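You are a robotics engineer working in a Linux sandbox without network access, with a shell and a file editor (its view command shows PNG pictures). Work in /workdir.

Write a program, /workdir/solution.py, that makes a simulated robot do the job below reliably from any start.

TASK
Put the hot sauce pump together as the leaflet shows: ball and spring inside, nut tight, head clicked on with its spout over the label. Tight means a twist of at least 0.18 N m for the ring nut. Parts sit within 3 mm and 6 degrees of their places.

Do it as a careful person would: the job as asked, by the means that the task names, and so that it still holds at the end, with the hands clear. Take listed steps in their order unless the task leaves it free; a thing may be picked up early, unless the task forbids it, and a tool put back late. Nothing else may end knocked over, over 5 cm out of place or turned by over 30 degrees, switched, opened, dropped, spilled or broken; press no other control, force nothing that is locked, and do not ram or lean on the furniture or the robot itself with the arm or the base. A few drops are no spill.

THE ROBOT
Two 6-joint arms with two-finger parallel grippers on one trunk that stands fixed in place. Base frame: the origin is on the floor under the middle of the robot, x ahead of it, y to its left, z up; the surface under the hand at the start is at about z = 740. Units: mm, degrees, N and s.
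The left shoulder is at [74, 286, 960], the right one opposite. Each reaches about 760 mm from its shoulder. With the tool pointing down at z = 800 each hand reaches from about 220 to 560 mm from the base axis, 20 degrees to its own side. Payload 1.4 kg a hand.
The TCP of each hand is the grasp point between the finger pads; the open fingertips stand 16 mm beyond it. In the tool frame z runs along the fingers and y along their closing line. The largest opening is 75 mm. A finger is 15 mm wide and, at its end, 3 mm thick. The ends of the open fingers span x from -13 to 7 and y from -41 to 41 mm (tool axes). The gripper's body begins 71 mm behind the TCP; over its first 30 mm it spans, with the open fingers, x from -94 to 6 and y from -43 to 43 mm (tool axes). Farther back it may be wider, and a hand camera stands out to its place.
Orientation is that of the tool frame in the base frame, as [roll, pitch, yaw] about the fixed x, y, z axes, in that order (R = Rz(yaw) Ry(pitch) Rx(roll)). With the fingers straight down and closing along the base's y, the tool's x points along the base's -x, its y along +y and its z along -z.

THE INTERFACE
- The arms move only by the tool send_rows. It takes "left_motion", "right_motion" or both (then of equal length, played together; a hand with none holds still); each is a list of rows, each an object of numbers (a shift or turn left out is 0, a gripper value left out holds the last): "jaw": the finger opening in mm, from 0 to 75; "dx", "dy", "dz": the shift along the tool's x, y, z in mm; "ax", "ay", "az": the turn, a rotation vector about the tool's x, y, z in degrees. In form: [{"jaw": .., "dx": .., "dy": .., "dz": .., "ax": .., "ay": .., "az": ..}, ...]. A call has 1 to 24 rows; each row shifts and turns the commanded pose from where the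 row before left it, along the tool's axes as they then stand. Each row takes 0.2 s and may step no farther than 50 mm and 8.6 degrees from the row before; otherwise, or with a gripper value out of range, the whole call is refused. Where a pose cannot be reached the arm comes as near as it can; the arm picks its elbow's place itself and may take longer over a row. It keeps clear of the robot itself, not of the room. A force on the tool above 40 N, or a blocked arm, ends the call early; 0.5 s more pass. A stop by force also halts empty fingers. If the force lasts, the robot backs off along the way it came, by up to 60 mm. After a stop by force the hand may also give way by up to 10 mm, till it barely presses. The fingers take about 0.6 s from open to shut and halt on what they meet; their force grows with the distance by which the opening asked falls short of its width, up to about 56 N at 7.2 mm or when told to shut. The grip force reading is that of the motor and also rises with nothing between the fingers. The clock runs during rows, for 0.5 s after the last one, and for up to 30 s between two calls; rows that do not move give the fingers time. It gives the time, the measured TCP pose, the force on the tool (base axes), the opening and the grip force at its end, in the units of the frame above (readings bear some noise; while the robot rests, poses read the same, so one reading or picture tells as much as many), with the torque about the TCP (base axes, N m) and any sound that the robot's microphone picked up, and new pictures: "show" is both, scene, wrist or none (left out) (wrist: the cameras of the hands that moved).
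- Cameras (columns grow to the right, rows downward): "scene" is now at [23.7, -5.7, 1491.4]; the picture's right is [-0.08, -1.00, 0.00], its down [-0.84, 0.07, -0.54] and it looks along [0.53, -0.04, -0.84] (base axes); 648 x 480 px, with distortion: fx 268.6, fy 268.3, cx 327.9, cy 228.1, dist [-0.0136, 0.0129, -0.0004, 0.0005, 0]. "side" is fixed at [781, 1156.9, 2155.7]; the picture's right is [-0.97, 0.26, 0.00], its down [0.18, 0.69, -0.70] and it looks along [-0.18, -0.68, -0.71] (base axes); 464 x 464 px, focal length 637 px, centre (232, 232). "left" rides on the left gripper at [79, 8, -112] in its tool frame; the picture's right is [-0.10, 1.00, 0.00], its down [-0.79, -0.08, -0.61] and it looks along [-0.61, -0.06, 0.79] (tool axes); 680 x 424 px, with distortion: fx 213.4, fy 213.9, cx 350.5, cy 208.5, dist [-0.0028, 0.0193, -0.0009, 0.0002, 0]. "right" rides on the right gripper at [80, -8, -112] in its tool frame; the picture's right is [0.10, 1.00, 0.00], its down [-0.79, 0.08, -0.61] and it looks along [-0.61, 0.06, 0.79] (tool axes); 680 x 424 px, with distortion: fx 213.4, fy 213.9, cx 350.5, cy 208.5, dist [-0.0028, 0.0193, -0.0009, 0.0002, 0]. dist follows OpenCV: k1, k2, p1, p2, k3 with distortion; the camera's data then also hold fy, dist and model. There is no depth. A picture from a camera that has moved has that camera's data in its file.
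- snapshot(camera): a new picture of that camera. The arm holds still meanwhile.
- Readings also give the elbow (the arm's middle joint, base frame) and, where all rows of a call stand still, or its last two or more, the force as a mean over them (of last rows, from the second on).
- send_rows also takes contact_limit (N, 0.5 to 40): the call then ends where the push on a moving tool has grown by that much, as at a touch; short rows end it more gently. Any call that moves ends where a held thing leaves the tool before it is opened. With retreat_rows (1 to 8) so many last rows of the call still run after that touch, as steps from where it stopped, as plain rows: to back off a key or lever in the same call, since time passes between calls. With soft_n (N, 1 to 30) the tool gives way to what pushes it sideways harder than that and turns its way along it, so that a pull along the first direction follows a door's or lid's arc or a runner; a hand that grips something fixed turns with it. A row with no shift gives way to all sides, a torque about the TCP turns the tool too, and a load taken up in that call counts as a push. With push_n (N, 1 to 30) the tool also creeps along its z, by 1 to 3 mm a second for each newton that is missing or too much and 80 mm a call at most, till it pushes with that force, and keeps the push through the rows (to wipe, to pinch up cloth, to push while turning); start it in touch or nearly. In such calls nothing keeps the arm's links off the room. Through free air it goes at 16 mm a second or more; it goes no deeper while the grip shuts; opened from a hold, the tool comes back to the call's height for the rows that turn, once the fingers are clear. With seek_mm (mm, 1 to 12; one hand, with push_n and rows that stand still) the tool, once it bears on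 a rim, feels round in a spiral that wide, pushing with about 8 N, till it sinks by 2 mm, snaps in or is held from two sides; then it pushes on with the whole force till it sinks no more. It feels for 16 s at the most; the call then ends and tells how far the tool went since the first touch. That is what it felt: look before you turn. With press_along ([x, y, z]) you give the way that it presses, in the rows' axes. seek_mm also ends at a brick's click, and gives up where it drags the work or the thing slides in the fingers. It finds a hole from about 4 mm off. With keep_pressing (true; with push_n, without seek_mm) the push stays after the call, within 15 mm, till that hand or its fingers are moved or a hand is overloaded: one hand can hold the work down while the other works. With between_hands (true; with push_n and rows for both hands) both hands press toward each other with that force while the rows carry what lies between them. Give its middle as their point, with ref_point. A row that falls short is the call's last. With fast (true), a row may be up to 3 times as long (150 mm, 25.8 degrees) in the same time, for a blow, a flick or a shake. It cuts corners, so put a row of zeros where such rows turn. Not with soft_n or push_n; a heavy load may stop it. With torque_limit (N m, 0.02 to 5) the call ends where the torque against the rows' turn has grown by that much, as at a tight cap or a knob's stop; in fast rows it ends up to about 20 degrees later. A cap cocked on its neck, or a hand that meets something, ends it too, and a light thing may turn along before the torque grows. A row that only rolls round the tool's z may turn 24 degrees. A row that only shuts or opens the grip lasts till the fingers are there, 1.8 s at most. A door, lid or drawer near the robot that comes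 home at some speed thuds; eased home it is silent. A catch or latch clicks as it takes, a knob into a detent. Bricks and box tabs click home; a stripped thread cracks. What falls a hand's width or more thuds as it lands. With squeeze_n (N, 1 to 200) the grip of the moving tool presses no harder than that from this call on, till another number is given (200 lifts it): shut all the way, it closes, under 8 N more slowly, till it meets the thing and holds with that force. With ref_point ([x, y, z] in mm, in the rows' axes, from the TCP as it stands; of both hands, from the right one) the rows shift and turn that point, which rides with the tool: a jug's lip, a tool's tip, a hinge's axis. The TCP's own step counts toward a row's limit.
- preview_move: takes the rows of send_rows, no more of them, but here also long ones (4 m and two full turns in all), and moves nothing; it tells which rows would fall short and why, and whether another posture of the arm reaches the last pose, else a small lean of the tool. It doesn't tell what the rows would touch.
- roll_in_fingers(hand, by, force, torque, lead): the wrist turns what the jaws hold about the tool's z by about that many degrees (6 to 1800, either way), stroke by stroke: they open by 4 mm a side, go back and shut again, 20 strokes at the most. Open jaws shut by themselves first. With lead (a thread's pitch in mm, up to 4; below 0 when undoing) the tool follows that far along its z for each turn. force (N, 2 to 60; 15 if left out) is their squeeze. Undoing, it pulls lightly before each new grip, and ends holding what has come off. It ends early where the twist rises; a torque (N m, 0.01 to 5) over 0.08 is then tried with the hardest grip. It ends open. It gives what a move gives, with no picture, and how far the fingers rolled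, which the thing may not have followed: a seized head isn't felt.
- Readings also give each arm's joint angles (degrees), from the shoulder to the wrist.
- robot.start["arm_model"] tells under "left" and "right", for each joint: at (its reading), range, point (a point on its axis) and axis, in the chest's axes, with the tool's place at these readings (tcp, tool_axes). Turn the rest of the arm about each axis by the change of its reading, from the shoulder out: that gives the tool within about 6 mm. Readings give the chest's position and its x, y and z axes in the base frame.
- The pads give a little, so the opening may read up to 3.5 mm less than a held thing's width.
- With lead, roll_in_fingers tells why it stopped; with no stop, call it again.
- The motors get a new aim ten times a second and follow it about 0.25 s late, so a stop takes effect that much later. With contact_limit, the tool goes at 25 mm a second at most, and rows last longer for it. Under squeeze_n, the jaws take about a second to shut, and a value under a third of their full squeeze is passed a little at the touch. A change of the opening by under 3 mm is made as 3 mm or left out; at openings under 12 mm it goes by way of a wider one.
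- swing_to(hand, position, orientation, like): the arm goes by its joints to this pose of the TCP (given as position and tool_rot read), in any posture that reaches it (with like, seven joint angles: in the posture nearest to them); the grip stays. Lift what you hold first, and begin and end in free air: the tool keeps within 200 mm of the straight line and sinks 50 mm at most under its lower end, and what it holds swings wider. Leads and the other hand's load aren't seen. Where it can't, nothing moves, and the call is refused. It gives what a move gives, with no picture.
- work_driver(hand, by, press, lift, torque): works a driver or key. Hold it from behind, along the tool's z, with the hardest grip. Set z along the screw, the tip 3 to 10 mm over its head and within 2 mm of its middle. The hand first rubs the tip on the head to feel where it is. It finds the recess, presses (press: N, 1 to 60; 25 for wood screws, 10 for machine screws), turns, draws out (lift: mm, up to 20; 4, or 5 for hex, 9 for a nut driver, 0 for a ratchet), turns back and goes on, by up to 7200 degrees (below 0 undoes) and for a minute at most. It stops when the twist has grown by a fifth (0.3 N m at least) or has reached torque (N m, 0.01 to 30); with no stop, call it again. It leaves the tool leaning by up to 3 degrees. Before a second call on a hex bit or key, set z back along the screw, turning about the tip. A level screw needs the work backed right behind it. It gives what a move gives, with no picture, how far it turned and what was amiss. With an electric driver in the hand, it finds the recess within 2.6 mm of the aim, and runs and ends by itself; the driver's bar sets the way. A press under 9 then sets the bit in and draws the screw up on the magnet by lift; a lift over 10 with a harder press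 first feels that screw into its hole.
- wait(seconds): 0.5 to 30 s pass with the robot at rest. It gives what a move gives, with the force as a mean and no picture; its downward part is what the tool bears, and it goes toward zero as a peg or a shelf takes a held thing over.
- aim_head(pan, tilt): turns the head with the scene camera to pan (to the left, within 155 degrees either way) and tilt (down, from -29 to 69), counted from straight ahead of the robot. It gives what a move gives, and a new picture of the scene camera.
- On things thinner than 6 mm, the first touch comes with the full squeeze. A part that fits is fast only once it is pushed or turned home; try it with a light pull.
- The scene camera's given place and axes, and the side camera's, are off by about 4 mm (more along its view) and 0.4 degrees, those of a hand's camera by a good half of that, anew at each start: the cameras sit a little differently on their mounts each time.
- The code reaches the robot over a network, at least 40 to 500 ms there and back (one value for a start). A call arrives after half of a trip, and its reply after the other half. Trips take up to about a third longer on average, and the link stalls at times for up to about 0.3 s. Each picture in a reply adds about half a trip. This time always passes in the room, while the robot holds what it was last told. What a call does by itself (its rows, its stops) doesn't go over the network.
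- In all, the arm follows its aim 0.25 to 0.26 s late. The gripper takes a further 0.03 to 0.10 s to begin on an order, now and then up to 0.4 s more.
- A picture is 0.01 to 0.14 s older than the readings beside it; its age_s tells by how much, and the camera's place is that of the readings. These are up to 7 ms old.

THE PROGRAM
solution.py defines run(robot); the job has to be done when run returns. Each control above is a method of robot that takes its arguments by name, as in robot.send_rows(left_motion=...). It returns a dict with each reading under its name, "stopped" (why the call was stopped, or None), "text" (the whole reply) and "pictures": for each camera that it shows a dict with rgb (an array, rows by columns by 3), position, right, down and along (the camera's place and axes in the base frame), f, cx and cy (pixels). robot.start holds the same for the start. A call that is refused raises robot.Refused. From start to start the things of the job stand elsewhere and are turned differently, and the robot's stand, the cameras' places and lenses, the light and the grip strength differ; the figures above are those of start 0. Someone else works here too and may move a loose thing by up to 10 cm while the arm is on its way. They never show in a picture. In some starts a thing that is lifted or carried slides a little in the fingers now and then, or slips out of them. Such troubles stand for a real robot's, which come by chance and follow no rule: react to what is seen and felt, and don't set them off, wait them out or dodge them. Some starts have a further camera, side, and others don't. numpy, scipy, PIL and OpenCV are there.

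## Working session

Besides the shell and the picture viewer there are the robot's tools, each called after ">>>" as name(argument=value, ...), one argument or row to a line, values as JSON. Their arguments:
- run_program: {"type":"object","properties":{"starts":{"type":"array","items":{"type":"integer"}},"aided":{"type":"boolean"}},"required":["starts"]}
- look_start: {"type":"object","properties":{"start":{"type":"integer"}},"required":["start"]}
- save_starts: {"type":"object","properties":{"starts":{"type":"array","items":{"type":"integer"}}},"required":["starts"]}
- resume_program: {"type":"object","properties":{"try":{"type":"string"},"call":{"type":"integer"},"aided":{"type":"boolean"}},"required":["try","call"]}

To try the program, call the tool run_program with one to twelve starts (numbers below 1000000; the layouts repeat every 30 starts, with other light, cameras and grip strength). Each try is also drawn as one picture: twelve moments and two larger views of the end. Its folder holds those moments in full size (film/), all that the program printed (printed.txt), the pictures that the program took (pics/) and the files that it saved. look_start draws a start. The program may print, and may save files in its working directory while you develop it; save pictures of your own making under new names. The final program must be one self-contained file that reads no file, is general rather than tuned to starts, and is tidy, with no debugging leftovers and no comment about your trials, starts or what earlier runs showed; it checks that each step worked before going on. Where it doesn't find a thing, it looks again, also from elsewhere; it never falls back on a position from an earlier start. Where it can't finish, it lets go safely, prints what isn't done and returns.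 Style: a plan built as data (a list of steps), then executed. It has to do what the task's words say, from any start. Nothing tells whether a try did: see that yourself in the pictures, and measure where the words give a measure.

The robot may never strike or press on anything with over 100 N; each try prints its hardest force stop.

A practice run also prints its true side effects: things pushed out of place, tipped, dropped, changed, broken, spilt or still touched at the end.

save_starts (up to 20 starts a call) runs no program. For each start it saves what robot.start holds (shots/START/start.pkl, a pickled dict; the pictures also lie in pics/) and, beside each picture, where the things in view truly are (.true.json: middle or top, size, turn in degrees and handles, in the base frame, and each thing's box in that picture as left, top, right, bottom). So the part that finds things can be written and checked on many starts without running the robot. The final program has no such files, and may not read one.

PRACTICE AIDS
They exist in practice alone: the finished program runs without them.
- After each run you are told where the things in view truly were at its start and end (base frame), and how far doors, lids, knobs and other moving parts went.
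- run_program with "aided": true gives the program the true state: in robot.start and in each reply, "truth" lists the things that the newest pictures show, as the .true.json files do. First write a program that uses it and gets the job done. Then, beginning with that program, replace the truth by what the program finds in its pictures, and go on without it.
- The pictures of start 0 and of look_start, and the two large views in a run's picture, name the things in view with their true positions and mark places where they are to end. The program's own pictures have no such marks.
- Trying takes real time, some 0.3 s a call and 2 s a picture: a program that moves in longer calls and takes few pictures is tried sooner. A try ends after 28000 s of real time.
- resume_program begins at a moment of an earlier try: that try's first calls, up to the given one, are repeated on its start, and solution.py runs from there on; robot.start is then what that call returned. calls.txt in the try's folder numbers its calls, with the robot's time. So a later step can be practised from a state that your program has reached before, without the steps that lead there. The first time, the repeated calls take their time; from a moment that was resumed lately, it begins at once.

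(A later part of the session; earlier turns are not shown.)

```bash
cd /workdir && cat src/i_eyes.py src/k_scout.py src/n_main.py
```

```text
# --------------------------------------------------------------------------- looking

TRACKING_RANGE = 430.0


class Eyes:
    def __init__(self, rig, world):
        self.rig, self.world = rig, world
        self.finger_fits = dict.fromkeys(HANDS, 0)
        self.view, self.scores, self.open_view = None, {}, {}
        self.ignored = {LEAFLET}
        for hand in HANDS:
            picture = rig.reply["pictures"][hand]
            axes = Rotation.from_matrix(np.c_[picture["right"], picture["down"], picture["along"]]).as_matrix()
            seat = inverse(rig.read_pose(hand)) @ frame(picture["position"], axes)
            world.put(camera_of(hand), world.pose(hand) @ seat, CAMERA_SEAT, hand)

    def develop(self, hand):
        """The hand's picture in the latest reply, with its own gripper left out."""
        world, opening = self.world, self.rig.width(hand)
        view = View(self.rig.reply["pictures"][hand])
        if self.finger_fits[hand] < 4 and opening > 70:
            fit = world.fit(view, hand, hand, finger_outline(opening))
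            if fit.score > 0.55:
                world.absorb(hand, hand, fit)
                self.finger_fits[hand] += 1
        view.cover([carry(inverse(world.nodes[camera_of(hand)].pose), hull) for hull in gripper_hulls(opening)])
        if opening > 70:
            self.open_view[hand] = view
        return view

    def study(self, hand, ignore=None):
        """Bring what is known up to date from the latest picture; gives the score of each thing that it should show."""
        world = self.world
        self.view, self.scores = self.develop(hand), {}
        for name in world.known():
            eye = inverse(world.seen_from(name, camera_of(hand))[0])[:3, 3]
            edge_on = name == JAR and eye[2] < KINDS[JAR].height + 20
            if name not in self.ignored and name != ignore and norm(eye) < TRACKING_RANGE and not edge_on:
                self.track(hand, name)
        return self.scores

    def track(self, hand, name, closely=False):
        """Fit a thing where it is expected; if it is loose and fits badly there, also a little way off.
        A held thing looks the same in every picture, so its fit counts only when asked for or when it has slid."""
        world, parent = self.world, self.world.nodes[name].parent
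        fit, news = world.fit(self.view, hand, name), closely or parent != hand
        if fit.edges is None or fit.edges.share < 0.2:
            return
        if (fit.score < 0.68 or fit.surprise > 3.5) and parent not in KINDS:
            strict = world.cov.copy()
            steepness = unit(world.pose(camera_of(hand))[:3, 3] - world.pose(name)[:3, 3])[2]
            world.slacken(name, 1.0 if parent else min(steepness / 0.55, 1.0) ** 2)
            if parent != hand and max(self.scores.values(), default=0) < 0.68:
                world.slacken(hand)
            shifted = world.fit(self.view, hand, name)
            turned = norm(gap(shifted.pose, world.seen_from(name, camera_of(hand))[0])[3:]) if parent == hand else 0.0
            if shifted.score > max(fit.score + (0.08 if fit.surprise < 3.5 else -0.02), np.interp(turned, (3, 12), (0.48, 0.62))):
                fit, news = shifted, True
            else:
                world.cov = strict
        self.scores[name] = fit.score
        if news and fit.score > GOOD_FIT:
            world.absorb(hand, name, fit)

    def look(self, hand):
        self.rig.hold(hand, show="wrist")
        return self.study(hand)


# --------------------------------------------------------------------------- going round and searching

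# Heading toward the middle, reach, height, tilt and roll of the tool for a first look over the table.
SURVEY = ((-25, 300, 1000, 2, 0), (-12, 430, 1000, 14, 15), (20, 440, 1000, 15, -10),
          (22, 260, 1000, -2, 0), (45, 420, 1000, 12, -35), (55, 330, 980, 0, 35))
OUTLOOKS = [(heading, reach, height, np.interp(reach, (300, 540), (0, 35)), roll) for heading, reach, height, roll in
            itertools.product(range(-45, 76, 15), range(220, 541, 80), (905, 990), (-55, 0, 55))]
NEARBY = 170.0
SURE_FIT = 0.56
LEAST_RATING = 0.52


def outlook(hand, heading, reach, height, tilt, roll):
    m = MIRROR[hand]
    place = flat(SHOULDER[hand]) + reach * toward(m * heading) + height * Z
    return posture_for(hand, frame(place, pointing(m * heading, tilt) @ turn(m * roll * Z)))


class Scout:
    def __init__(self, robot):
        self.world = World()
        self.rig = Rig(robot, self.world)
        self.eyes = Eyes(self.rig, self.world)
        self.planner = Planner(self.world)
        self.finder = Finder(self.world)
        self.last_seen = {}

    def note(self, *things):
        pass

    def travel(self, hand, posture, **options):
        rig = self.rig
        if room_in_joints(posture) < -2:
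            raise Trouble(f"the {hand} arm cannot reach that far")
        rig.trim[hand] = np.zeros(6)
        rig.play(hand, self.planner.route(hand, rig.goal[hand], posture, rig.width(hand)), **options)

    def is_parked(self, hand):
        return np.abs(self.rig.goal[hand] - PARKED).max() < 5

    def park(self, hand):
        if not self.is_parked(hand):
            self.travel(hand, PARKED)
            self.rig.anchor(hand)

    def go_to(self, hand, pose):
        """Make way for a hand, take it to a pose and look from there."""
        self.park(other_hand(hand))
        self.travel(hand, posture_for(hand, pose))
        self.rig.anchor(hand)
        return self.settle(hand, pose, fade=8)

    def settle(self, hand, pose, ignore=None, **options):
        """Ease to a pose in free air and look from there."""
        self.rig.ease(hand, pose, show="wrist", **options)
        self.rig.learn_sag(hand)
        return self.eyes.study(hand, ignore)

    def tour(self, stops):
        """A picture from each of these hands and postures."""
        shots = []
        for hand, posture in sorted(stops, key=lambda stop: (stop[0], stop[1][0])):
            self.park(other_hand(hand))
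            if self.rig.width(hand) < OPEN - 3:
                self.rig.set_jaw(hand, OPEN)
            self.travel(hand, posture, show="wrist")
            self.eyes.study(hand)
            shots.append(Shot(hand, self.world.joints[hand], self.eyes.view))
        return shots

    def visible(self, hand, tool, points):
        """Which of the points a hand's camera would show from a tool pose."""
        world = self.world
        camera = tool @ world.nodes[camera_of(hand)].pose
        seen = self.eyes.open_view[hand].shows(carry(inverse(camera), points))
        for name in world.known():
            back = inverse(tool @ world.nodes[name].pose if name == world.held_by(hand) else world.pose(name))
            seen[seen] = KINDS[name].shape.depth(carry(back, camera[:3, 3]), carry(back, points[seen])) < 0.5
        return seen

    def best_outlooks(self, points, count):
        """Hands and postures that between them see the points from close by and from several sides."""
        world, obstacles, stops, sight = self.world, self.planner.obstacles(), [], []
        for hand in HANDS:
            postures = np.array([outlook(hand, *entry) for entry in OUTLOOKS])
            postures = postures[room_in_joints(postures) > 5]
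            for posture in postures[self.planner.clearance(hand, postures, hand_spheres(OPEN), obstacles) > 28]:
                tool = tool_pose(hand, posture)
                distances = np.linalg.norm(points - carry(tool, world.nodes[camera_of(hand)].pose[:3, 3]), axis=1)
                stops.append((hand, posture))
                sight.append(self.visible(hand, tool, points) * np.minimum(230 / distances, 1) ** 2)
        chosen, sight, wanted = [], np.array(sight), np.ones(len(points))
        places = np.array([tool_pose(*stop)[:3, 3] for stop in stops])
        for _ in range(count):
            best = (sight @ wanted).argmax()
            chosen.append(stops[best])
            wanted = wanted * (1 - 0.7 * sight[best])
            sight[np.linalg.norm(places - places[best], axis=1) < 70] *= 0.1
        return chosen

    def lose(self, name):
        """Note that a thing, with all that it carries, is not where it was thought to be."""
        world = self.world
        self.last_seen[name] = place = world.pose(name)[:3, 3]
        if name == world.root(JAR):
            top = max(world.pose(part)[2, 3] + KINDS[part].height for part in world.known() if world.root(part) == name)
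            self.planner.shunned[name] = (Shape([Round(195, TABLE, top)]), frame(flat(place)), math.inf)
        world.forget(name)

    def search(self, name):
        """Unless a thing is known, look for it: round its last place, then all over the table. Tells if it is known."""
        world, shots = self.world, []
        likely = self.last_seen.get(name, world.pose(BOARD)[:3, 3] if BOARD in world.known() else None)
        for middle, radius, count in ((likely, NEARBY, 5), (TABLE * Z, math.inf, 14)):
            if name not in world.known() and middle is not None:
                cells = GROUND[:170:10, ::10].reshape(-1, 3) + 20 * Z
                cells = cells[np.linalg.norm((cells - middle)[:, :2], axis=1) < 0.7 * radius]
                shots += self.tour(self.best_outlooks(cells, count)) if len(cells) else []
                self.identify(name, shots, middle, radius)
        return name in world.known()

    def locate(self, name):
        if not self.search(name):
            raise Trouble(f"the {name} is nowhere to be seen")

    def locate_all(self):
        """Find whatever is missing, so that nothing gets put on it or pushed into it."""
        for name, kind in KINDS.items():
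            if kind.pinch:
                self.locate(name)

    def identify(self, name, shots, middle=TABLE * Z, radius=math.inf):
        """Find a thing in the pictures; where they leave a doubt, closer ones are added to them."""
        found = self.finder.candidates(name, shots, middle, radius)
        self.note("found", name, found)
        rivals = [other for other in found if other.rating() > found[0].rating() - 0.12][:3]
        if found and (found[0].score < SURE_FIT or any(distinct(name, found[0].pose, other.pose) for other in rivals)):
            places = np.array([carry(other.pose, KINDS[name].height / 2 * Z) for other in rivals])
            shots += self.tour(self.best_outlooks(places, 4))
            found = self.finder.candidates(name, shots, middle, radius)
            self.note("found", name, found)
        if found:
            best = found[0] if found[0].score > SURE_FIT else self.finder.reconsidered(name, found[:3], shots)
            self.note("best", name, best)
            if best.rating() > LEAST_RATING:
                self.finder.accept(name, best, shots)
                self.planner.shunned.pop(name, None)
                if name == self.world.root(JAR):
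                    self.find_label(shots)

    def find_label(self, shots):
        """Turn the jar's frame so that the label is on its -y side."""
        world, vote = self.world, self.finder.label_vote(shots)
        if abs(vote) < 0.1:
            sides = carry(world.pose(JAR), [(0, -85, 65), (0, 85, 65)])
            vote = self.finder.label_vote(shots + self.tour(self.best_outlooks(sides, 4)))
        self.note("label vote", vote)
        if vote < 0:
            node = world.nodes[world.root(JAR)]
            node.pose = node.pose @ frame(axes=turn(180 * Z))

    def survey(self):
        rig = self.rig
        for hand in HANDS:
            rig.anchor(hand)
            rig.play(hand, spaced(hand, [rig.goal[hand], np.r_[PARKED[0], RAISED[1:]]]))
            self.park(hand)
        shots = self.tour([(hand, outlook(hand, *entry)) for hand in HANDS for entry in SURVEY])
        for name in KINDS:
            if name == LEAFLET:
                for guess in self.finder.guesses(name, shots, TABLE * Z, math.inf)[:1]:
                    self.world.put(name, guess.pose, ON_TABLE)
            elif name not in self.world.known():
                self.identify(name, shots)
        self.locate_all()


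# --------------------------------------------------------------------------- the job

ATTEMPTS = 10


@dataclass
class Step:
    what: str
    skill: callable
    fitting: Fitting = None


PLAN = [
    Step("find the parts", Worker.survey),
    Step("bring the jar within reach", Worker.fetch_jar),
    Step("put the lid on the jar", Worker.fit,
         Fitting(LID, JAR, mouth=118, play=1.0, way=(106,), further=(), seat=105)),
    Step("put the barrel into the lid", Worker.fit,
         Fitting(BARREL, LID, mouth=35, play=1.2, way=(22, 9, -3, -16), further=(-35, -55), seat=-71)),
    Step("drop the ball into the barrel", Worker.fit,
         Fitting(BALL, BARREL, mouth=108, play=2.0, way=(), further=(), seat=11, steepest=30)),
    Step("put the spring into the barrel", Worker.fit,
         Fitting(SPRING, BARREL, mouth=109, play=1.0, way=(96,), further=(87,), seat=31)),
    Step("put the plunger into the barrel", Worker.fit,
         Fitting(PLUNGER, BARREL, mouth=109, play=0.7, way=(96, 84), further=(72,), seat=71)),
    Step("set the ring nut on the neck", Worker.fit,
         Fitting(NUT, LID, mouth=86, play=0.7, way=(70, 55, 38, 23), further=(), seat=25, guide=PLUNGER)),
    Step("tighten the ring nut", Worker.tighten),
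    Step("put the portion collar over the rod", Worker.fit,
         Fitting(COLLAR, LID, mouth=86, play=0.8, way=(73, 56, 43), further=(37,), seat=37)),
    Step("click the head on", Worker.fit,
         Fitting(HEAD, LID, mouth=86, play=0.6, way=(73,), further=(), seat=66, steepest=10)),
    Step("turn the spout over the label", Worker.aim_spout),
    Step("take the hands away", Worker.clear_hands),
]


def carry_out(worker, step):
    """Try a step until it works, recovering in between; tells whether it did."""
    for attempt in range(ATTEMPTS):
        try:
            if attempt:
                worker.recover()
            step.skill(worker, *[step.fitting] if step.fitting else [])
            return True
        except (Trouble, worker.rig.robot.Refused, ValueError) as trouble:
            print(f"{step.what}: {trouble}")
    return False


def run(robot):
    worker = Worker(robot)
    for index, step in enumerate(PLAN):
        if not carry_out(worker, step):
            print("Not done: " + "; ".join(step.what for step in PLAN[index:]) + ".")
            carry_out(worker, Step("let go and take the hands away", Worker.give_up))
            return
    print("The pump is together.")
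```

```bash
cd /workdir && cat src/l_handling.py
```

```text
# --------------------------------------------------------------------------- taking, carrying and putting down

IN_HAND = (0.8, 0.25, 0.8, 0.6, 1.5, 1.0)
PUT_DOWN = (3.0, 3.0, 0.15, 0.1, 0.1, 3.0)
DRAGGED = (15.0, 15.0, 0.15, 0.1, 0.1, 6.0)
PICK_TOLERANCE = (1.8, 2.5, 1.6)
JAR_FRICTION = 6.0
LOW_VIEW = 33.0         # with the tool leaning more than this, its camera sees things nearly edge on


def first_in_reach(hand, poses):
    return next((pose for pose in poses if room_in_joints(posture_for(hand, pose)) > 0), poses[-1])


def raised(hand, pose):
    return first_in_reach(hand, [moved(pose, rise * Z) for rise in (80, 65, 50, 30, 0)])


class Handler(Scout):
    def __init__(self, robot):
        super().__init__(robot)
        self.pinch = dict.fromkeys(HANDS)

    def expect(self, hand, name):
        """Make sure that the latest picture, or one from close by, shows a thing where it should be."""
        start = self.rig.target(hand)
        others = [start @ frame((12, 0, -10)), raised(hand, start @ frame((0, 10, -15)))]
        while self.eyes.scores.get(name, 0) <= GOOD_FIT:
            if not others:
                self.give_lost(name)
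            self.settle(hand, others.pop(0), fade=6)

    def give_lost(self, name):
        if self.world.nodes[name].parent is None:
            self.lose(name)
        raise Trouble(f"the {name} is not where it was")

    def holds(self, hand):
        pinch = self.pinch[hand]
        return pinch is not None and max(pinch.width - 5, 0.4 * pinch.width) < self.rig.width(hand) < pinch.width + 3.5

    def close_on(self, name, move):
        """Bring the open fingers round a thing, watching it, and shut them."""
        hand, rig, world = move.hand, self.rig, self.world

        def tool(back=0.0):
            return world.pose(name) @ move.grip @ frame(-back * Z)

        self.planner.failed.append((hand, tool()))
        rig.set_jaw(hand, wide_opening(move.pinch))
        self.go_to(hand, raised(hand, tool(HOVER)) if angle_between(tool()[:3, 2], -Z) > LOW_VIEW else tool(HOVER))
        self.expect(hand, name)
        for back in (HOVER, HOVER / 2):
            if norm(gap(rig.target(hand), tool(back))[:3]) > 15:
                if self.settle(hand, tool(back), fade=10).get(name, 1) < GLIMPSE:
                    self.expect(hand, name)
                    self.settle(hand, tool(back), fade=10)
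        for attempt in range(6):
            scores = self.settle(hand, tool(), shake=0.9)
            miss = carry(inverse(world.pose(hand)), tool()[:3, 3])
            self.note("pick miss", miss)
            if scores.get(name, 1) < GLIMPSE:
                self.give_lost(name)
            off = (np.abs(miss) / PICK_TOLERANCE).max() / (1 + 0.15 * attempt + (name == JAR))
            if off < 1:
                break
        if off > 2:
            raise Trouble(f"the fingers do not get round the {name}")
        self.pinch[hand] = move.pinch
        rig.set_jaw(hand, 0, squeeze_n=move.pinch.squeeze)
        rig.hold(hand, 2)
        self.note("grip", rig.width(hand), rig.reply[hand + "_grip_force"])
        if not self.holds(hand):
            if world.nodes[name].parent is None:
                self.finder.misses[name].append(world.pose(name))
                self.lose(name)
            raise Trouble(f"the fingers did not close on the {name}")
        self.planner.failed.clear()

    def pick(self, name, move):
        hand, rig, world = move.hand, self.rig, self.world
        self.close_on(name, move)
        pose, tool = world.pose(name), world.pose(hand)
        off_middle = carry(inverse(tool) @ pose, move.pinch.point())[1]
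        world.put(name, moved(pose, -off_middle * tool[:3, 1]), IN_HAND, hand)
        self.lift(hand, name)

    def lift(self, hand, name):
        """Raise the held thing straight up, until it is clear of all that it was in or on."""
        world, foot = self.world, self.world.pose(name)[:3, 3]
        tops = [world.pose(other)[2, 3] + KINDS[other].height for other in world.standing()
                if norm(flat(world.pose(other)[:3, 3] - foot)) < 20]
        rise = max([LIFT] + [top + 15 - foot[2] for top in tops])
        poses = [moved(self.rig.target(hand), share * rise * Z) for share in np.linspace(1, 0, 11)]
        self.settle(hand, first_in_reach(hand, poses), pace=4, fade=6)
        self.check_hold(hand, name)

    def check_hold(self, hand, name):
        if not self.holds(hand):
            raise Trouble(f"the {name} slipped out of the fingers")

    def shows_held(self, hand, name):
        """Tell whether the latest picture shows how the held thing sits in the fingers."""
        for slack in (0.0, 1.5):
            strict = self.world.cov.copy()
            self.world.slacken(name, slack)
            self.eyes.track(hand, name, closely=True)
            if self.eyes.scores.get(name, 0) > GOOD_FIT or name == BALL:
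                return True
            self.world.cov = strict
        return False

    def inspect(self, hand, name, tool):
        """Look at the held thing from places near a tool pose; tells whether the jar was seen too."""
        rim, held_seen, jar_seen = carry(self.world.pose(JAR), RIM), False, False

        def jar_hidden(pose):
            return 60 * max(0.45 - self.visible(hand, pose, rim).mean(), 0)

        for vantage in self.planner.vantages(hand, name, tool, jar_hidden):
            jar_seen |= self.go_to(hand, vantage).get(self.world.root(JAR), 0) > GOOD_FIT
            self.check_hold(hand, name)
            held_seen = held_seen or self.shows_held(hand, name)
            if held_seen and jar_seen:
                break
        if not held_seen:
            raise Trouble(f"the {name} has slid in the fingers")
        return jar_seen

    def tool_for(self, hand, name, goal):
        """The tool pose that brings the held thing to the goal."""
        return goal @ inverse(self.world.nodes[name].pose)

    def miss(self, name, goal):
        return gap(self.world.pose(name), goal)

    def withdraw(self, hand, distance=HOVER):
        """Draw the hand back along its fingers, or else straight up, and look."""
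        start = self.rig.target(hand)
        ways = [start @ frame(-share * distance * Z) for share in (1, 0.6)] + [moved(start, 0.6 * distance * Z), start]
        self.rig.trim[hand] = np.zeros(6)
        return self.settle(hand, first_in_reach(hand, ways), pace=5, fade=4, shake=0.8)

    def let_go(self, hand, name, pose, spread, parent=None):
        """Open the fingers, draw back, and tell whether the thing is seen at this pose."""
        opening = wide_opening(self.pinch[hand])
        self.rig.set_jaw(hand, min(self.pinch[hand].width + 8, opening))
        self.rig.set_jaw(hand, opening)
        self.pinch[hand] = None
        self.world.put(name, pose, spread, parent)
        return self.withdraw(hand).get(name, 0) > GOOD_FIT

    def set_down(self, hand, name, goal):
        def above(height):
            return moved(goal, height * Z)

        self.go_to(hand, self.tool_for(hand, name, above(LIFT - 5)))
        self.check_hold(hand, name)
        self.eyes.track(hand, name, closely=True)
        self.settle(hand, self.tool_for(hand, name, above(7)), fade=10)
        depth = 0.5
        for _ in range(2):
            self.rig.ease(hand, self.tool_for(hand, name, above(-depth)), pace=2, shake=0.7, fade=6, show="wrist")
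            self.eyes.study(hand)
            self.note("set down", self.miss(name, goal))
            if self.miss(name, goal)[2] < 2:
                break
            depth += self.miss(name, goal)[2]
        if not self.let_go(hand, name, at_rest(name, moved(goal, flat(self.miss(name, goal)))), PUT_DOWN):
            self.expect(hand, name)

    def relay(self, name, hands, **options):
        """Stand a thing at a free place near these hands."""
        move = self.planner.relay(name, hands, **options)
        if not move.hand:
            move = self.planner.daring().relay(name, hands, **options)
        if not move.hand:
            raise Trouble(f"neither hand can move the {name}")
        self.note("relay", name, move.hand, move.cost, move.goal()[:2, 3], angle_between(move.grip[:3, 2], -Z))
        self.pick(name, move)
        self.set_down(move.hand, name, move.goal())

    def drag_jar(self, end):
        """Slide the jar toward a place, as far as one grip on its wall takes it."""
        rig, world, move = self.rig, self.world, self.planner.best_drag(end)
        if not move.hand:
            raise Trouble("neither hand can reach the jar")
        hand = move.hand
        self.note("drag", hand, move.cost, move.grip[:3, 3], angle_between(move.grip[:3, 2], -Z), move.goal()[:2, 3])
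        self.close_on(JAR, move)
        start, grip = world.pose(hand), inverse(world.pose(hand)) @ world.pose(JAR)
        way = flat(move.goal()[:3, 3] - world.pose(JAR)[:3, 3])
        count, lag = math.ceil(norm(way) / 45), np.zeros(3)
        for step in range(1, count + 2):
            pose = moved(start, min(step / count, 1) * way)
            try:
                rig.ease(hand, pose, pace=5, shake=0.6, fade=2, force=JAR_FRICTION * unit(way) + 0.2 * lag)
            except Trouble:
                rig.anchor(hand)
                break
            behind = gap(pose, world.pose(hand))[:3]
            self.note("dragged", gap(pose, world.pose(hand)), lag, rig.reply[hand + "_wrist_force"])
            lag = np.clip(lag + behind, (-90, -90, -10), (90, 90, 10))
            if (step == count and norm(behind) < 15) or norm(behind) > 45 or norm(lag) > 80 or not self.holds(hand):
                break
        world.put(JAR, on_table(world.pose(hand) @ grip), DRAGGED)
        rig.goal[hand] = world.posture(hand)
        rig.ease(hand, rig.target(hand), fade=8)
        if not self.let_go(hand, JAR, on_table(world.pose(hand) @ grip), DRAGGED):
            self.expect(hand, JAR)

    def fetch_jar(self):
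        """Bring the jar to where an arm can stand over it; parts in its way are stood aside first."""
        for _ in range(12):
            self.locate_all()
            stops, blocking = self.planner.jar_path()
            self.note("jar path", np.array(stops)[:, :2].tolist(), blocking)
            ahead = [stop for stop in stops if norm(stop - self.world.pose(JAR)[:3, 3]) > 20]
            if not ahead:
                return
            if blocking:
                self.relay(blocking[0], HANDS, reserved=self.planner.lane(stops))
            else:
                self.drag_jar(ahead[0])
        raise Trouble("the jar does not come within reach")

    def put_back(self, hand, name):
        """Try to stand what a hand holds at a free place; tells whether it is out of the hand and known."""
        for _ in range(2):
            if self.world.held_by(hand) and self.holds(hand):
                try:
                    self.rig.anchor(hand)
                    self.lift(hand, name)
                    self.set_down(hand, name, self.planner.resting_place(hand, name))
                    return True
                except Trouble as trouble:
                    print(f"putting the {name} back: {trouble}")
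        return False

    def recover(self):
        """After trouble: put down what is still held, and take the hands out of the way."""
        for hand in HANDS:
            self.rig.hold(hand)
            if not self.put_back(hand, self.world.held_by(hand)) and not self.is_parked(hand):
                if self.world.held_by(hand):
                    self.lose(self.world.held_by(hand))
                if self.pinch[hand]:
                    self.rig.set_jaw(hand, max(wide_opening(self.pinch[hand]), self.rig.width(hand) + 8))
                self.pinch[hand] = None
                self.withdraw(hand)
                self.rig.anchor(hand)
```

```bash
cd /workdir && cat src/m_assembly.py
```

```text
# --------------------------------------------------------------------------- putting the pump together

BLOCKED = 5.2           # a part that stays this far above its aim rests on something
JUST_RELEASED = (1.5, 1.5, 3.0, 1.5, 1.5, 3.0)
SEATED = (0.6, 0.6, 0.3, 0.2, 0.2, 4.0)
# Parts whose outline is lost in the barrel: the radius and height of a ring in there that each of them lights up,
# and how bright that ring is then at least, against the barrel's wall.
INSIDE = {BALL: (3.0, 18.0, 0.4), SPRING: (11.5, 29.0, 0.54)}
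NUT_TORQUE = 0.25
NUT_PITCH = 3.0
NUT_HEAD_START = 25.0           # degrees by which the wrist is turned back before it rolls the nut
NUT_LEVELS = (25.0, 16.0)       # on the thread's start, and home
HEAD_PUSHES = (10, 16, 21, 25, 29, 33, 37, 44, 52, 60)
SPOUT_PLAY = 2.5
HEAD_LEANS = (2.8, 3.3, math.inf, math.inf)     # how far the head may lean at each look


@dataclass
class Fitting:
    """How a part goes to its place. Each level is a height of the part's foot in the frame of its base."""
    part: str
    base: str
    mouth: float            # the level at which it is lined up, just short of entering
    play: float             # how far off the axis it may be there
    way: tuple              # the levels that it has to get down to
    further: tuple          # levels that it is taken to if it goes freely; it drops the rest of the way
    seat: float
    guide: str = None       # the part on whose axis it is lined up, if that is not its base
    steepest: float = 20.0  # the tool's greatest tilt


class Worker(Handler):
    def __init__(self, robot):
        super().__init__(robot)
        self.released = np.zeros(3)     # how far off its seat's axis the latest part was let go
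        self.entered = set()            # the parts that were last let go at their places
        self.clicked = False

    def level(self, base, height, spin=0.0, guide=None):
        """The upright pose at a level, in line with the middle of the guide's top, turned from the jar by the spin."""
        world, guide = self.world, guide or base
        place = flat(carry(world.pose(guide), KINDS[guide].height * Z)) + (world.pose(base)[2, 3] + height) * Z
        return frame(place, on_table(world.pose(JAR))[:3, :3] @ turn(spin * Z))

    def fetch(self, fitting):
        """A move that takes a part to its place; where there is none, the part is first stood within easy reach."""
        name, last = fitting.part, (fitting.mouth, *fitting.way, *fitting.further)[-1]
        goals = [self.level(fitting.base, last, spin) for spin in np.arange(0, 360, KINDS[name].symmetry or 360)]

        def direct(pose):
            return self.planner.best_move(name, self.planner.takings(name, pose, fitting.steepest), goals, fitting.mouth - last + 20)

        for _ in range(6):
            self.locate_all()
            move = direct(self.world.pose(name))
            if move.hand:
                return move
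            hands = [hand for hand in HANDS if reach_to(hand, goals[0][:3, 3]) < 450]
            self.relay(name, hands or HANDS, onward=lambda pose: direct(pose).cost)
        raise Trouble(f"the {name} cannot be brought to the jar")

    def insert(self, fitting, move):
        """Line the held part up and lower it, trying again where it catches."""
        hand, name, root = move.hand, fitting.part, self.world.root(JAR)
        spin = turn_of(self.level(JAR, 0)[:3, :3].T @ move.goal()[:3, :3])[2]

        def goal(height):
            return self.level(fitting.base, height, spin, fitting.guide)

        def bring(height, **options):
            """Ease the part to a level; gives what it misses that by."""
            self.rig.ease(hand, self.tool_for(hand, name, goal(height)), show="wrist", **options)
            if height >= fitting.mouth:
                self.rig.learn_sag(hand)
            self.eyes.study(hand, name if name in INSIDE else None)
            self.check_hold(hand, name)
            self.note("brought", height, self.miss(name, goal(height)))
            return self.miss(name, goal(height))

        def sinks(height):
            return bring(height, pace=1.5, shake=0.9, fade=6)[2] < BLOCKED

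        def feels_in(height):
            self.rig.feel_down(hand)
            self.eyes.look(hand)
            return sinks(height)

        for attempt in range(5):
            jar_seen = self.inspect(hand, name, self.tool_for(hand, name, goal(fitting.mouth + 20)))
            bring(fitting.mouth + 20, pace=10, fade=8)
            if not jar_seen and self.eyes.scores.get(root, 0) < GOOD_FIT:
                self.give_lost(root)
            for tries in range(8):
                miss = bring(fitting.mouth)
                if norm(miss[:2]) < fitting.play * (1 + 0.1 * tries) and abs(miss[2]) < 3:
                    break
            if all(sinks(height) or ((attempt or name == HEAD) and feels_in(height)) for height in fitting.way):
                all(map(sinks, fitting.further))
                return
            bring(fitting.mouth + 20, pace=3)
        raise Trouble(f"the {name} does not go in")

    def press_home(self, hand, fitting):
        """Press the held head down, harder and harder, until it clicks on."""
        rig, name, seat = self.rig, fitting.part, self.level(fitting.base, fitting.seat)
        tool = self.tool_for(hand, name, seat)
        for push in HEAD_PUSHES:
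            try:
                rig.ease(hand, tool, shake=0.3, fade=4, force=-push * Z)
            except Trouble:
                rig.anchor(hand)
            self.note("pressed", push, rig.reply[hand + "_wrist_force"], rig.sounds)
            self.check_hold(hand, name)
            if "snap" in rig.sounds or "click" in rig.sounds:
                break
        else:
            self.settle(hand, moved(tool, 9 * Z), pace=2)
            if self.miss(name, self.level(fitting.base, fitting.seat))[2] > BLOCKED:
                raise Trouble(f"the {name} does not click on")
        self.clicked = True
        self.world.put(name, self.level(fitting.base, fitting.seat), JUST_RELEASED, fitting.base)
        rig.ease(hand, moved(tool, Z), fade=8)

    def install(self, fitting):
        """Take a part to its place and let go of it there."""
        name, world, move = fitting.part, self.world, self.fetch(fitting)
        self.note("fit", name, move.hand, move.cost, angle_between(move.grip[:3, 2], -Z))
        self.entered.discard(name)
        self.pick(name, move)
        self.rig.sounds = ""
        try:
            self.insert(fitting, move)
            if name == HEAD:
                self.press_home(move.hand, fitting)
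        except Trouble:
            off_axis = flat(self.miss(name, self.level(fitting.base, 0))) if fitting.base in world.known() else 99 * X
            if self.holds(move.hand) or norm(off_axis) > 12:
                raise
            print(f"The {name} slipped out over its place.")
        seat = self.level(fitting.base, fitting.seat)
        self.released = np.clip(flat(self.miss(name, seat)), -0.8, 0.8)
        self.entered.add(name)
        self.eyes.ignored |= {name} & set(INSIDE)
        self.let_go(move.hand, name, moved(seat, self.released), JUST_RELEASED, fitting.base)

    def shows_inside(self, name):
        """Look straight down the barrel; tells whether a part shows in it."""
        world, top, options = self.world, self.level(BARREL, 104)[:3, 3], []
        for hand in HANDS:
            axes = pointing(HEADINGS[:, None], (-10, -20)).reshape(-1, 3, 3)
            tools = frames(top + 140 * Z - axes @ world.nodes[camera_of(hand)].pose[:3, 3], axes)
            costs = self.planner.costs(hand, tools, 0, OPEN, self.planner.obstacles())
            options.append((costs.min() + 5 * self.is_parked(hand), hand, tools[costs.argmin()]))
        cost, hand, tool = min(options, key=lambda option: option[0])
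        if not np.isfinite(cost):
            return False
        self.go_to(hand, tool)
        view, barrel = self.eyes.view, world.seen_from(BARREL, camera_of(hand))[0]
        radius, height, least = INSIDE[name]
        ring, wall = (sampled(view.colour, view.pixels(carry(barrel, r * spokes(24) + z * Z))).mean()
                      for r, z in ((radius, height), (14.2, 70)))
        self.note("inside", name, ring / wall, wall)
        return ring > least * wall

    def shows_outside(self, name):
        """Tell whether the latest picture, or one of a few others, shows a part about where it should be."""
        top = carry(self.world.pose(name), (KINDS[name].height + 6) * Z)
        if self.eyes.scores.get(name, 0) < GLIMPSE:
            for stop in self.best_outlooks(top[None], 2):
                self.tour([stop])
                if self.eyes.scores.get(name, 0) > GLIMPSE:
                    break
        return self.eyes.scores.get(name, 0) > GLIMPSE

    def confirm(self, fitting):
        """Make sure that a part is seen on its seat."""
        name, world = fitting.part, self.world
        seen = self.shows_inside(name) if name in INSIDE else self.shows_outside(name)
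        miss = self.miss(name, self.level(fitting.base, fitting.seat))
        amiss = norm(miss[:3]) > 6 or norm(miss[3:5]) > (2.5 if name == LID else 7)
        self.note("confirm", name, seen, self.eyes.scores.get(name), miss)
        self.eyes.ignored.discard(name)
        if not seen:
            self.lose(name)
            raise Trouble(f"the {name} does not show at its place")
        if (amiss and self.eyes.scores.get(name, 0) > 0.48) or (name == HEAD and not self.clicked):
            world.put(name, world.pose(name), JUST_RELEASED)
            raise Trouble(f"the {name} does not sit right")

    def fit(self, fitting):
        """Put a part in its place; one that was let go there and is nowhere else is in, even if it does not show.
        Once the lid is on, the jar and the parts are tracked by it."""
        name, world = fitting.part, self.world
        self.locate(world.root(JAR))
        if name not in self.entered or name in (LID, HEAD) or self.search(name):
            if world.nodes[name].parent != fitting.base:
                self.install(fitting)
            if name != HEAD or not self.clicked:
                self.confirm(fitting)
        if name == LID:
            jar = on_table(world.pose(LID))
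            world.put(LID, moved(jar, fitting.seat * Z), ON_TABLE)
            world.put(JAR, jar, np.full(6, 0.01), LID)
        else:
            world.put(name, moved(self.level(fitting.base, fitting.seat), self.released), SEATED, fitting.base)
        self.eyes.ignored |= {JAR, name} - {LID, BARREL, HEAD}

    def roll_nut(self, hand, degrees):
        """Turn the nut between the fingers; tells whether its twist has stopped them."""
        rig, world = self.rig, self.world
        reply = rig.take(rig.robot.roll_in_fingers(
            hand=hand, by=degrees, force=25, torque=NUT_TORQUE, lead=math.copysign(NUT_PITCH, degrees)))
        rig.lose_aim(hand)
        rig.set_jaw(hand, OPEN)
        rig.anchor(hand)
        height = world.nodes[NUT].pose[2, 3] - math.copysign(reply["fingers rolled"], degrees) * NUT_PITCH / 360
        world.nodes[NUT].pose[2, 3] = np.clip(height, NUT_LEVELS[1], NUT_LEVELS[0])
        self.note("rolled", reply["fingers rolled"], height, rig.sounds)
        return "twist" in (reply["stopped"] or "")

    def tighten(self):
        """Screw the nut down until its twist stops the fingers twice running; if it binds early, back it off."""
        rig, world, stops = self.rig, self.world, 0
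        self.locate(LID)
        hand = min(HANDS, key=lambda hand: reach_to(hand, world.pose(NUT)[:3, 3]))
        axes = pointing(bearing(world.pose(NUT)[:3, 3] - SHOULDER[hand]) + NUT_HEAD_START, 0)

        def tool(above=0.0):
            return frame(carry(world.pose(NUT), (KINDS[NUT].height + above) * Z), axes)

        def centre():
            for _ in range(3):
                self.settle(hand, tool())
                if norm(gap(world.pose(hand), tool())[:3]) < 2:
                    break

        rig.set_jaw(hand, OPEN)
        self.go_to(hand, tool(HOVER))
        self.expect(hand, LID)
        for _ in range(15):
            centre()
            stops = stops + 1 if self.roll_nut(hand, 200) else 0
            if self.eyes.look(hand).get(LID, 0) < GOOD_FIT:
                centre()
                self.withdraw(hand)
                self.expect(hand, LID)
            if stops == 2:
                break
        cocked = stops == 2 and world.nodes[NUT].pose[2, 3] > NUT_LEVELS[1] + 3.5
        if cocked:
            centre()
            self.roll_nut(hand, -120 - (NUT_LEVELS[0] - world.nodes[NUT].pose[2, 3]) * 360 / NUT_PITCH)
        self.settle(hand, tool())
        self.withdraw(hand)
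        if cocked or stops < 2:
            raise Trouble("the nut binds early" if cocked else "the nut does not tighten")

    def aim_spout(self):
        """Look at the head from above, and set it straight while it leans or its spout is not over the label."""
        rig, world = self.rig, self.world
        for lean in HEAD_LEANS:
            self.locate(LID)
            move = self.planner.best_move(HEAD, self.planner.takings(HEAD, world.pose(HEAD), 20), [self.level(HEAD, 0)], 0)
            if not move.hand:
                raise Trouble("neither hand can reach the head")
            world.loosen(HEAD, JUST_RELEASED)
            self.go_to(move.hand, world.pose(HEAD) @ move.grip @ frame(-HOVER * Z))
            self.expect(move.hand, HEAD)
            height = world.nodes[HEAD].pose[2, 3]
            miss = self.miss(HEAD, self.level(LID, height))
            self.note("spout", miss, height)
            if abs(miss[5]) < SPOUT_PLAY and norm(miss[3:5]) < lean:
                return
            self.close_on(HEAD, move)
            rig.ease(move.hand, self.level(LID, height) @ inverse(world.pose(HEAD)) @ world.pose(move.hand))
            self.let_go(move.hand, HEAD, self.level(LID, height), SEATED, LID)
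        raise Trouble("the spout does not stay over the label")

    def clear_hands(self):
        for hand in HANDS:
            self.park(hand)

    def give_up(self):
        self.recover()
        self.clear_hands()
```

```bash
cd /workdir && cat dev/ef.py dev/ef.sh; grep -n '!!' v/e.txt | cut -c1-260
```

```text
# ef.py part k n : run the finder on episodes
__name__='x'; exec(open('/workdir/dev/ep.py').read())
E=pickle.load(open('/workdir/dev/ep.pkl','rb')); want=sys.argv[1].split(','); k,N=int(sys.argv[2]),int(sys.argv[3])
for i,(run,name,pics,old) in list(enumerate(E))[k::N]:
    if name not in want and want!=['all'] and str(i) not in want: continue
    w,shots,tr=load(run,pics); t=tr[name]; p=true_middle(w,tr,name); t0=time.time()
    if name in w.known(): continue
    F=Finder(w); f=F.candidates(name,shots,p+(40,30,0),NEARBY)
    if f and f[0].score<=SURE_FIT: f=[F.reconsidered(name,f[:3],shots)]+f
    def good(c):
        tilt=angle_between(c.pose[:3,2],Z); tt_=t['tilt']
        if name in (SPRING,COLLAR): tilt,tt_=min(tilt,180-tilt),min(tt_,180-tt_)
        return norm(middle(name,c.pose)-p)<14 and (name==BALL or abs(tilt-tt_)<25)
    ok=bool(f) and good(f[0]) and f[0].rating()>LEAST_RATING
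    print(i,'ok ' if ok else 'BAD',run,name,'n%d'%len(pics),'tilt',t['tilt'],'%.0fs'%(time.time()-t0),' '.join('[%s%.2f %.2f%s]'%('*'*good(c),c.match,c.score,'LI'[int(c.pose[2,2]<-.7)]*int(is_fallen(c.pose))+('P%d'%angle_between(c.pose[:3,2],Z))*(c.spread is PROPPED)) for c in f[:4]),flush=True)
cd /workdir; export OMP_NUM_THREADS=1 OPENBLAS_NUM_THREADS=1; (python dev/ef.py $1 0 2 > v/e0.txt 2>&1 & python dev/ef.py $1 1 2 > v/e1.txt 2>&1; wait); cat v/e0.txt v/e1.txt | sort -n > v/${2:-e}.txt; grep -c ' ok ' v/${2:-e}.txt; grep -v ' ok ' v/${2:-e}.txt | cut -c1-150
```

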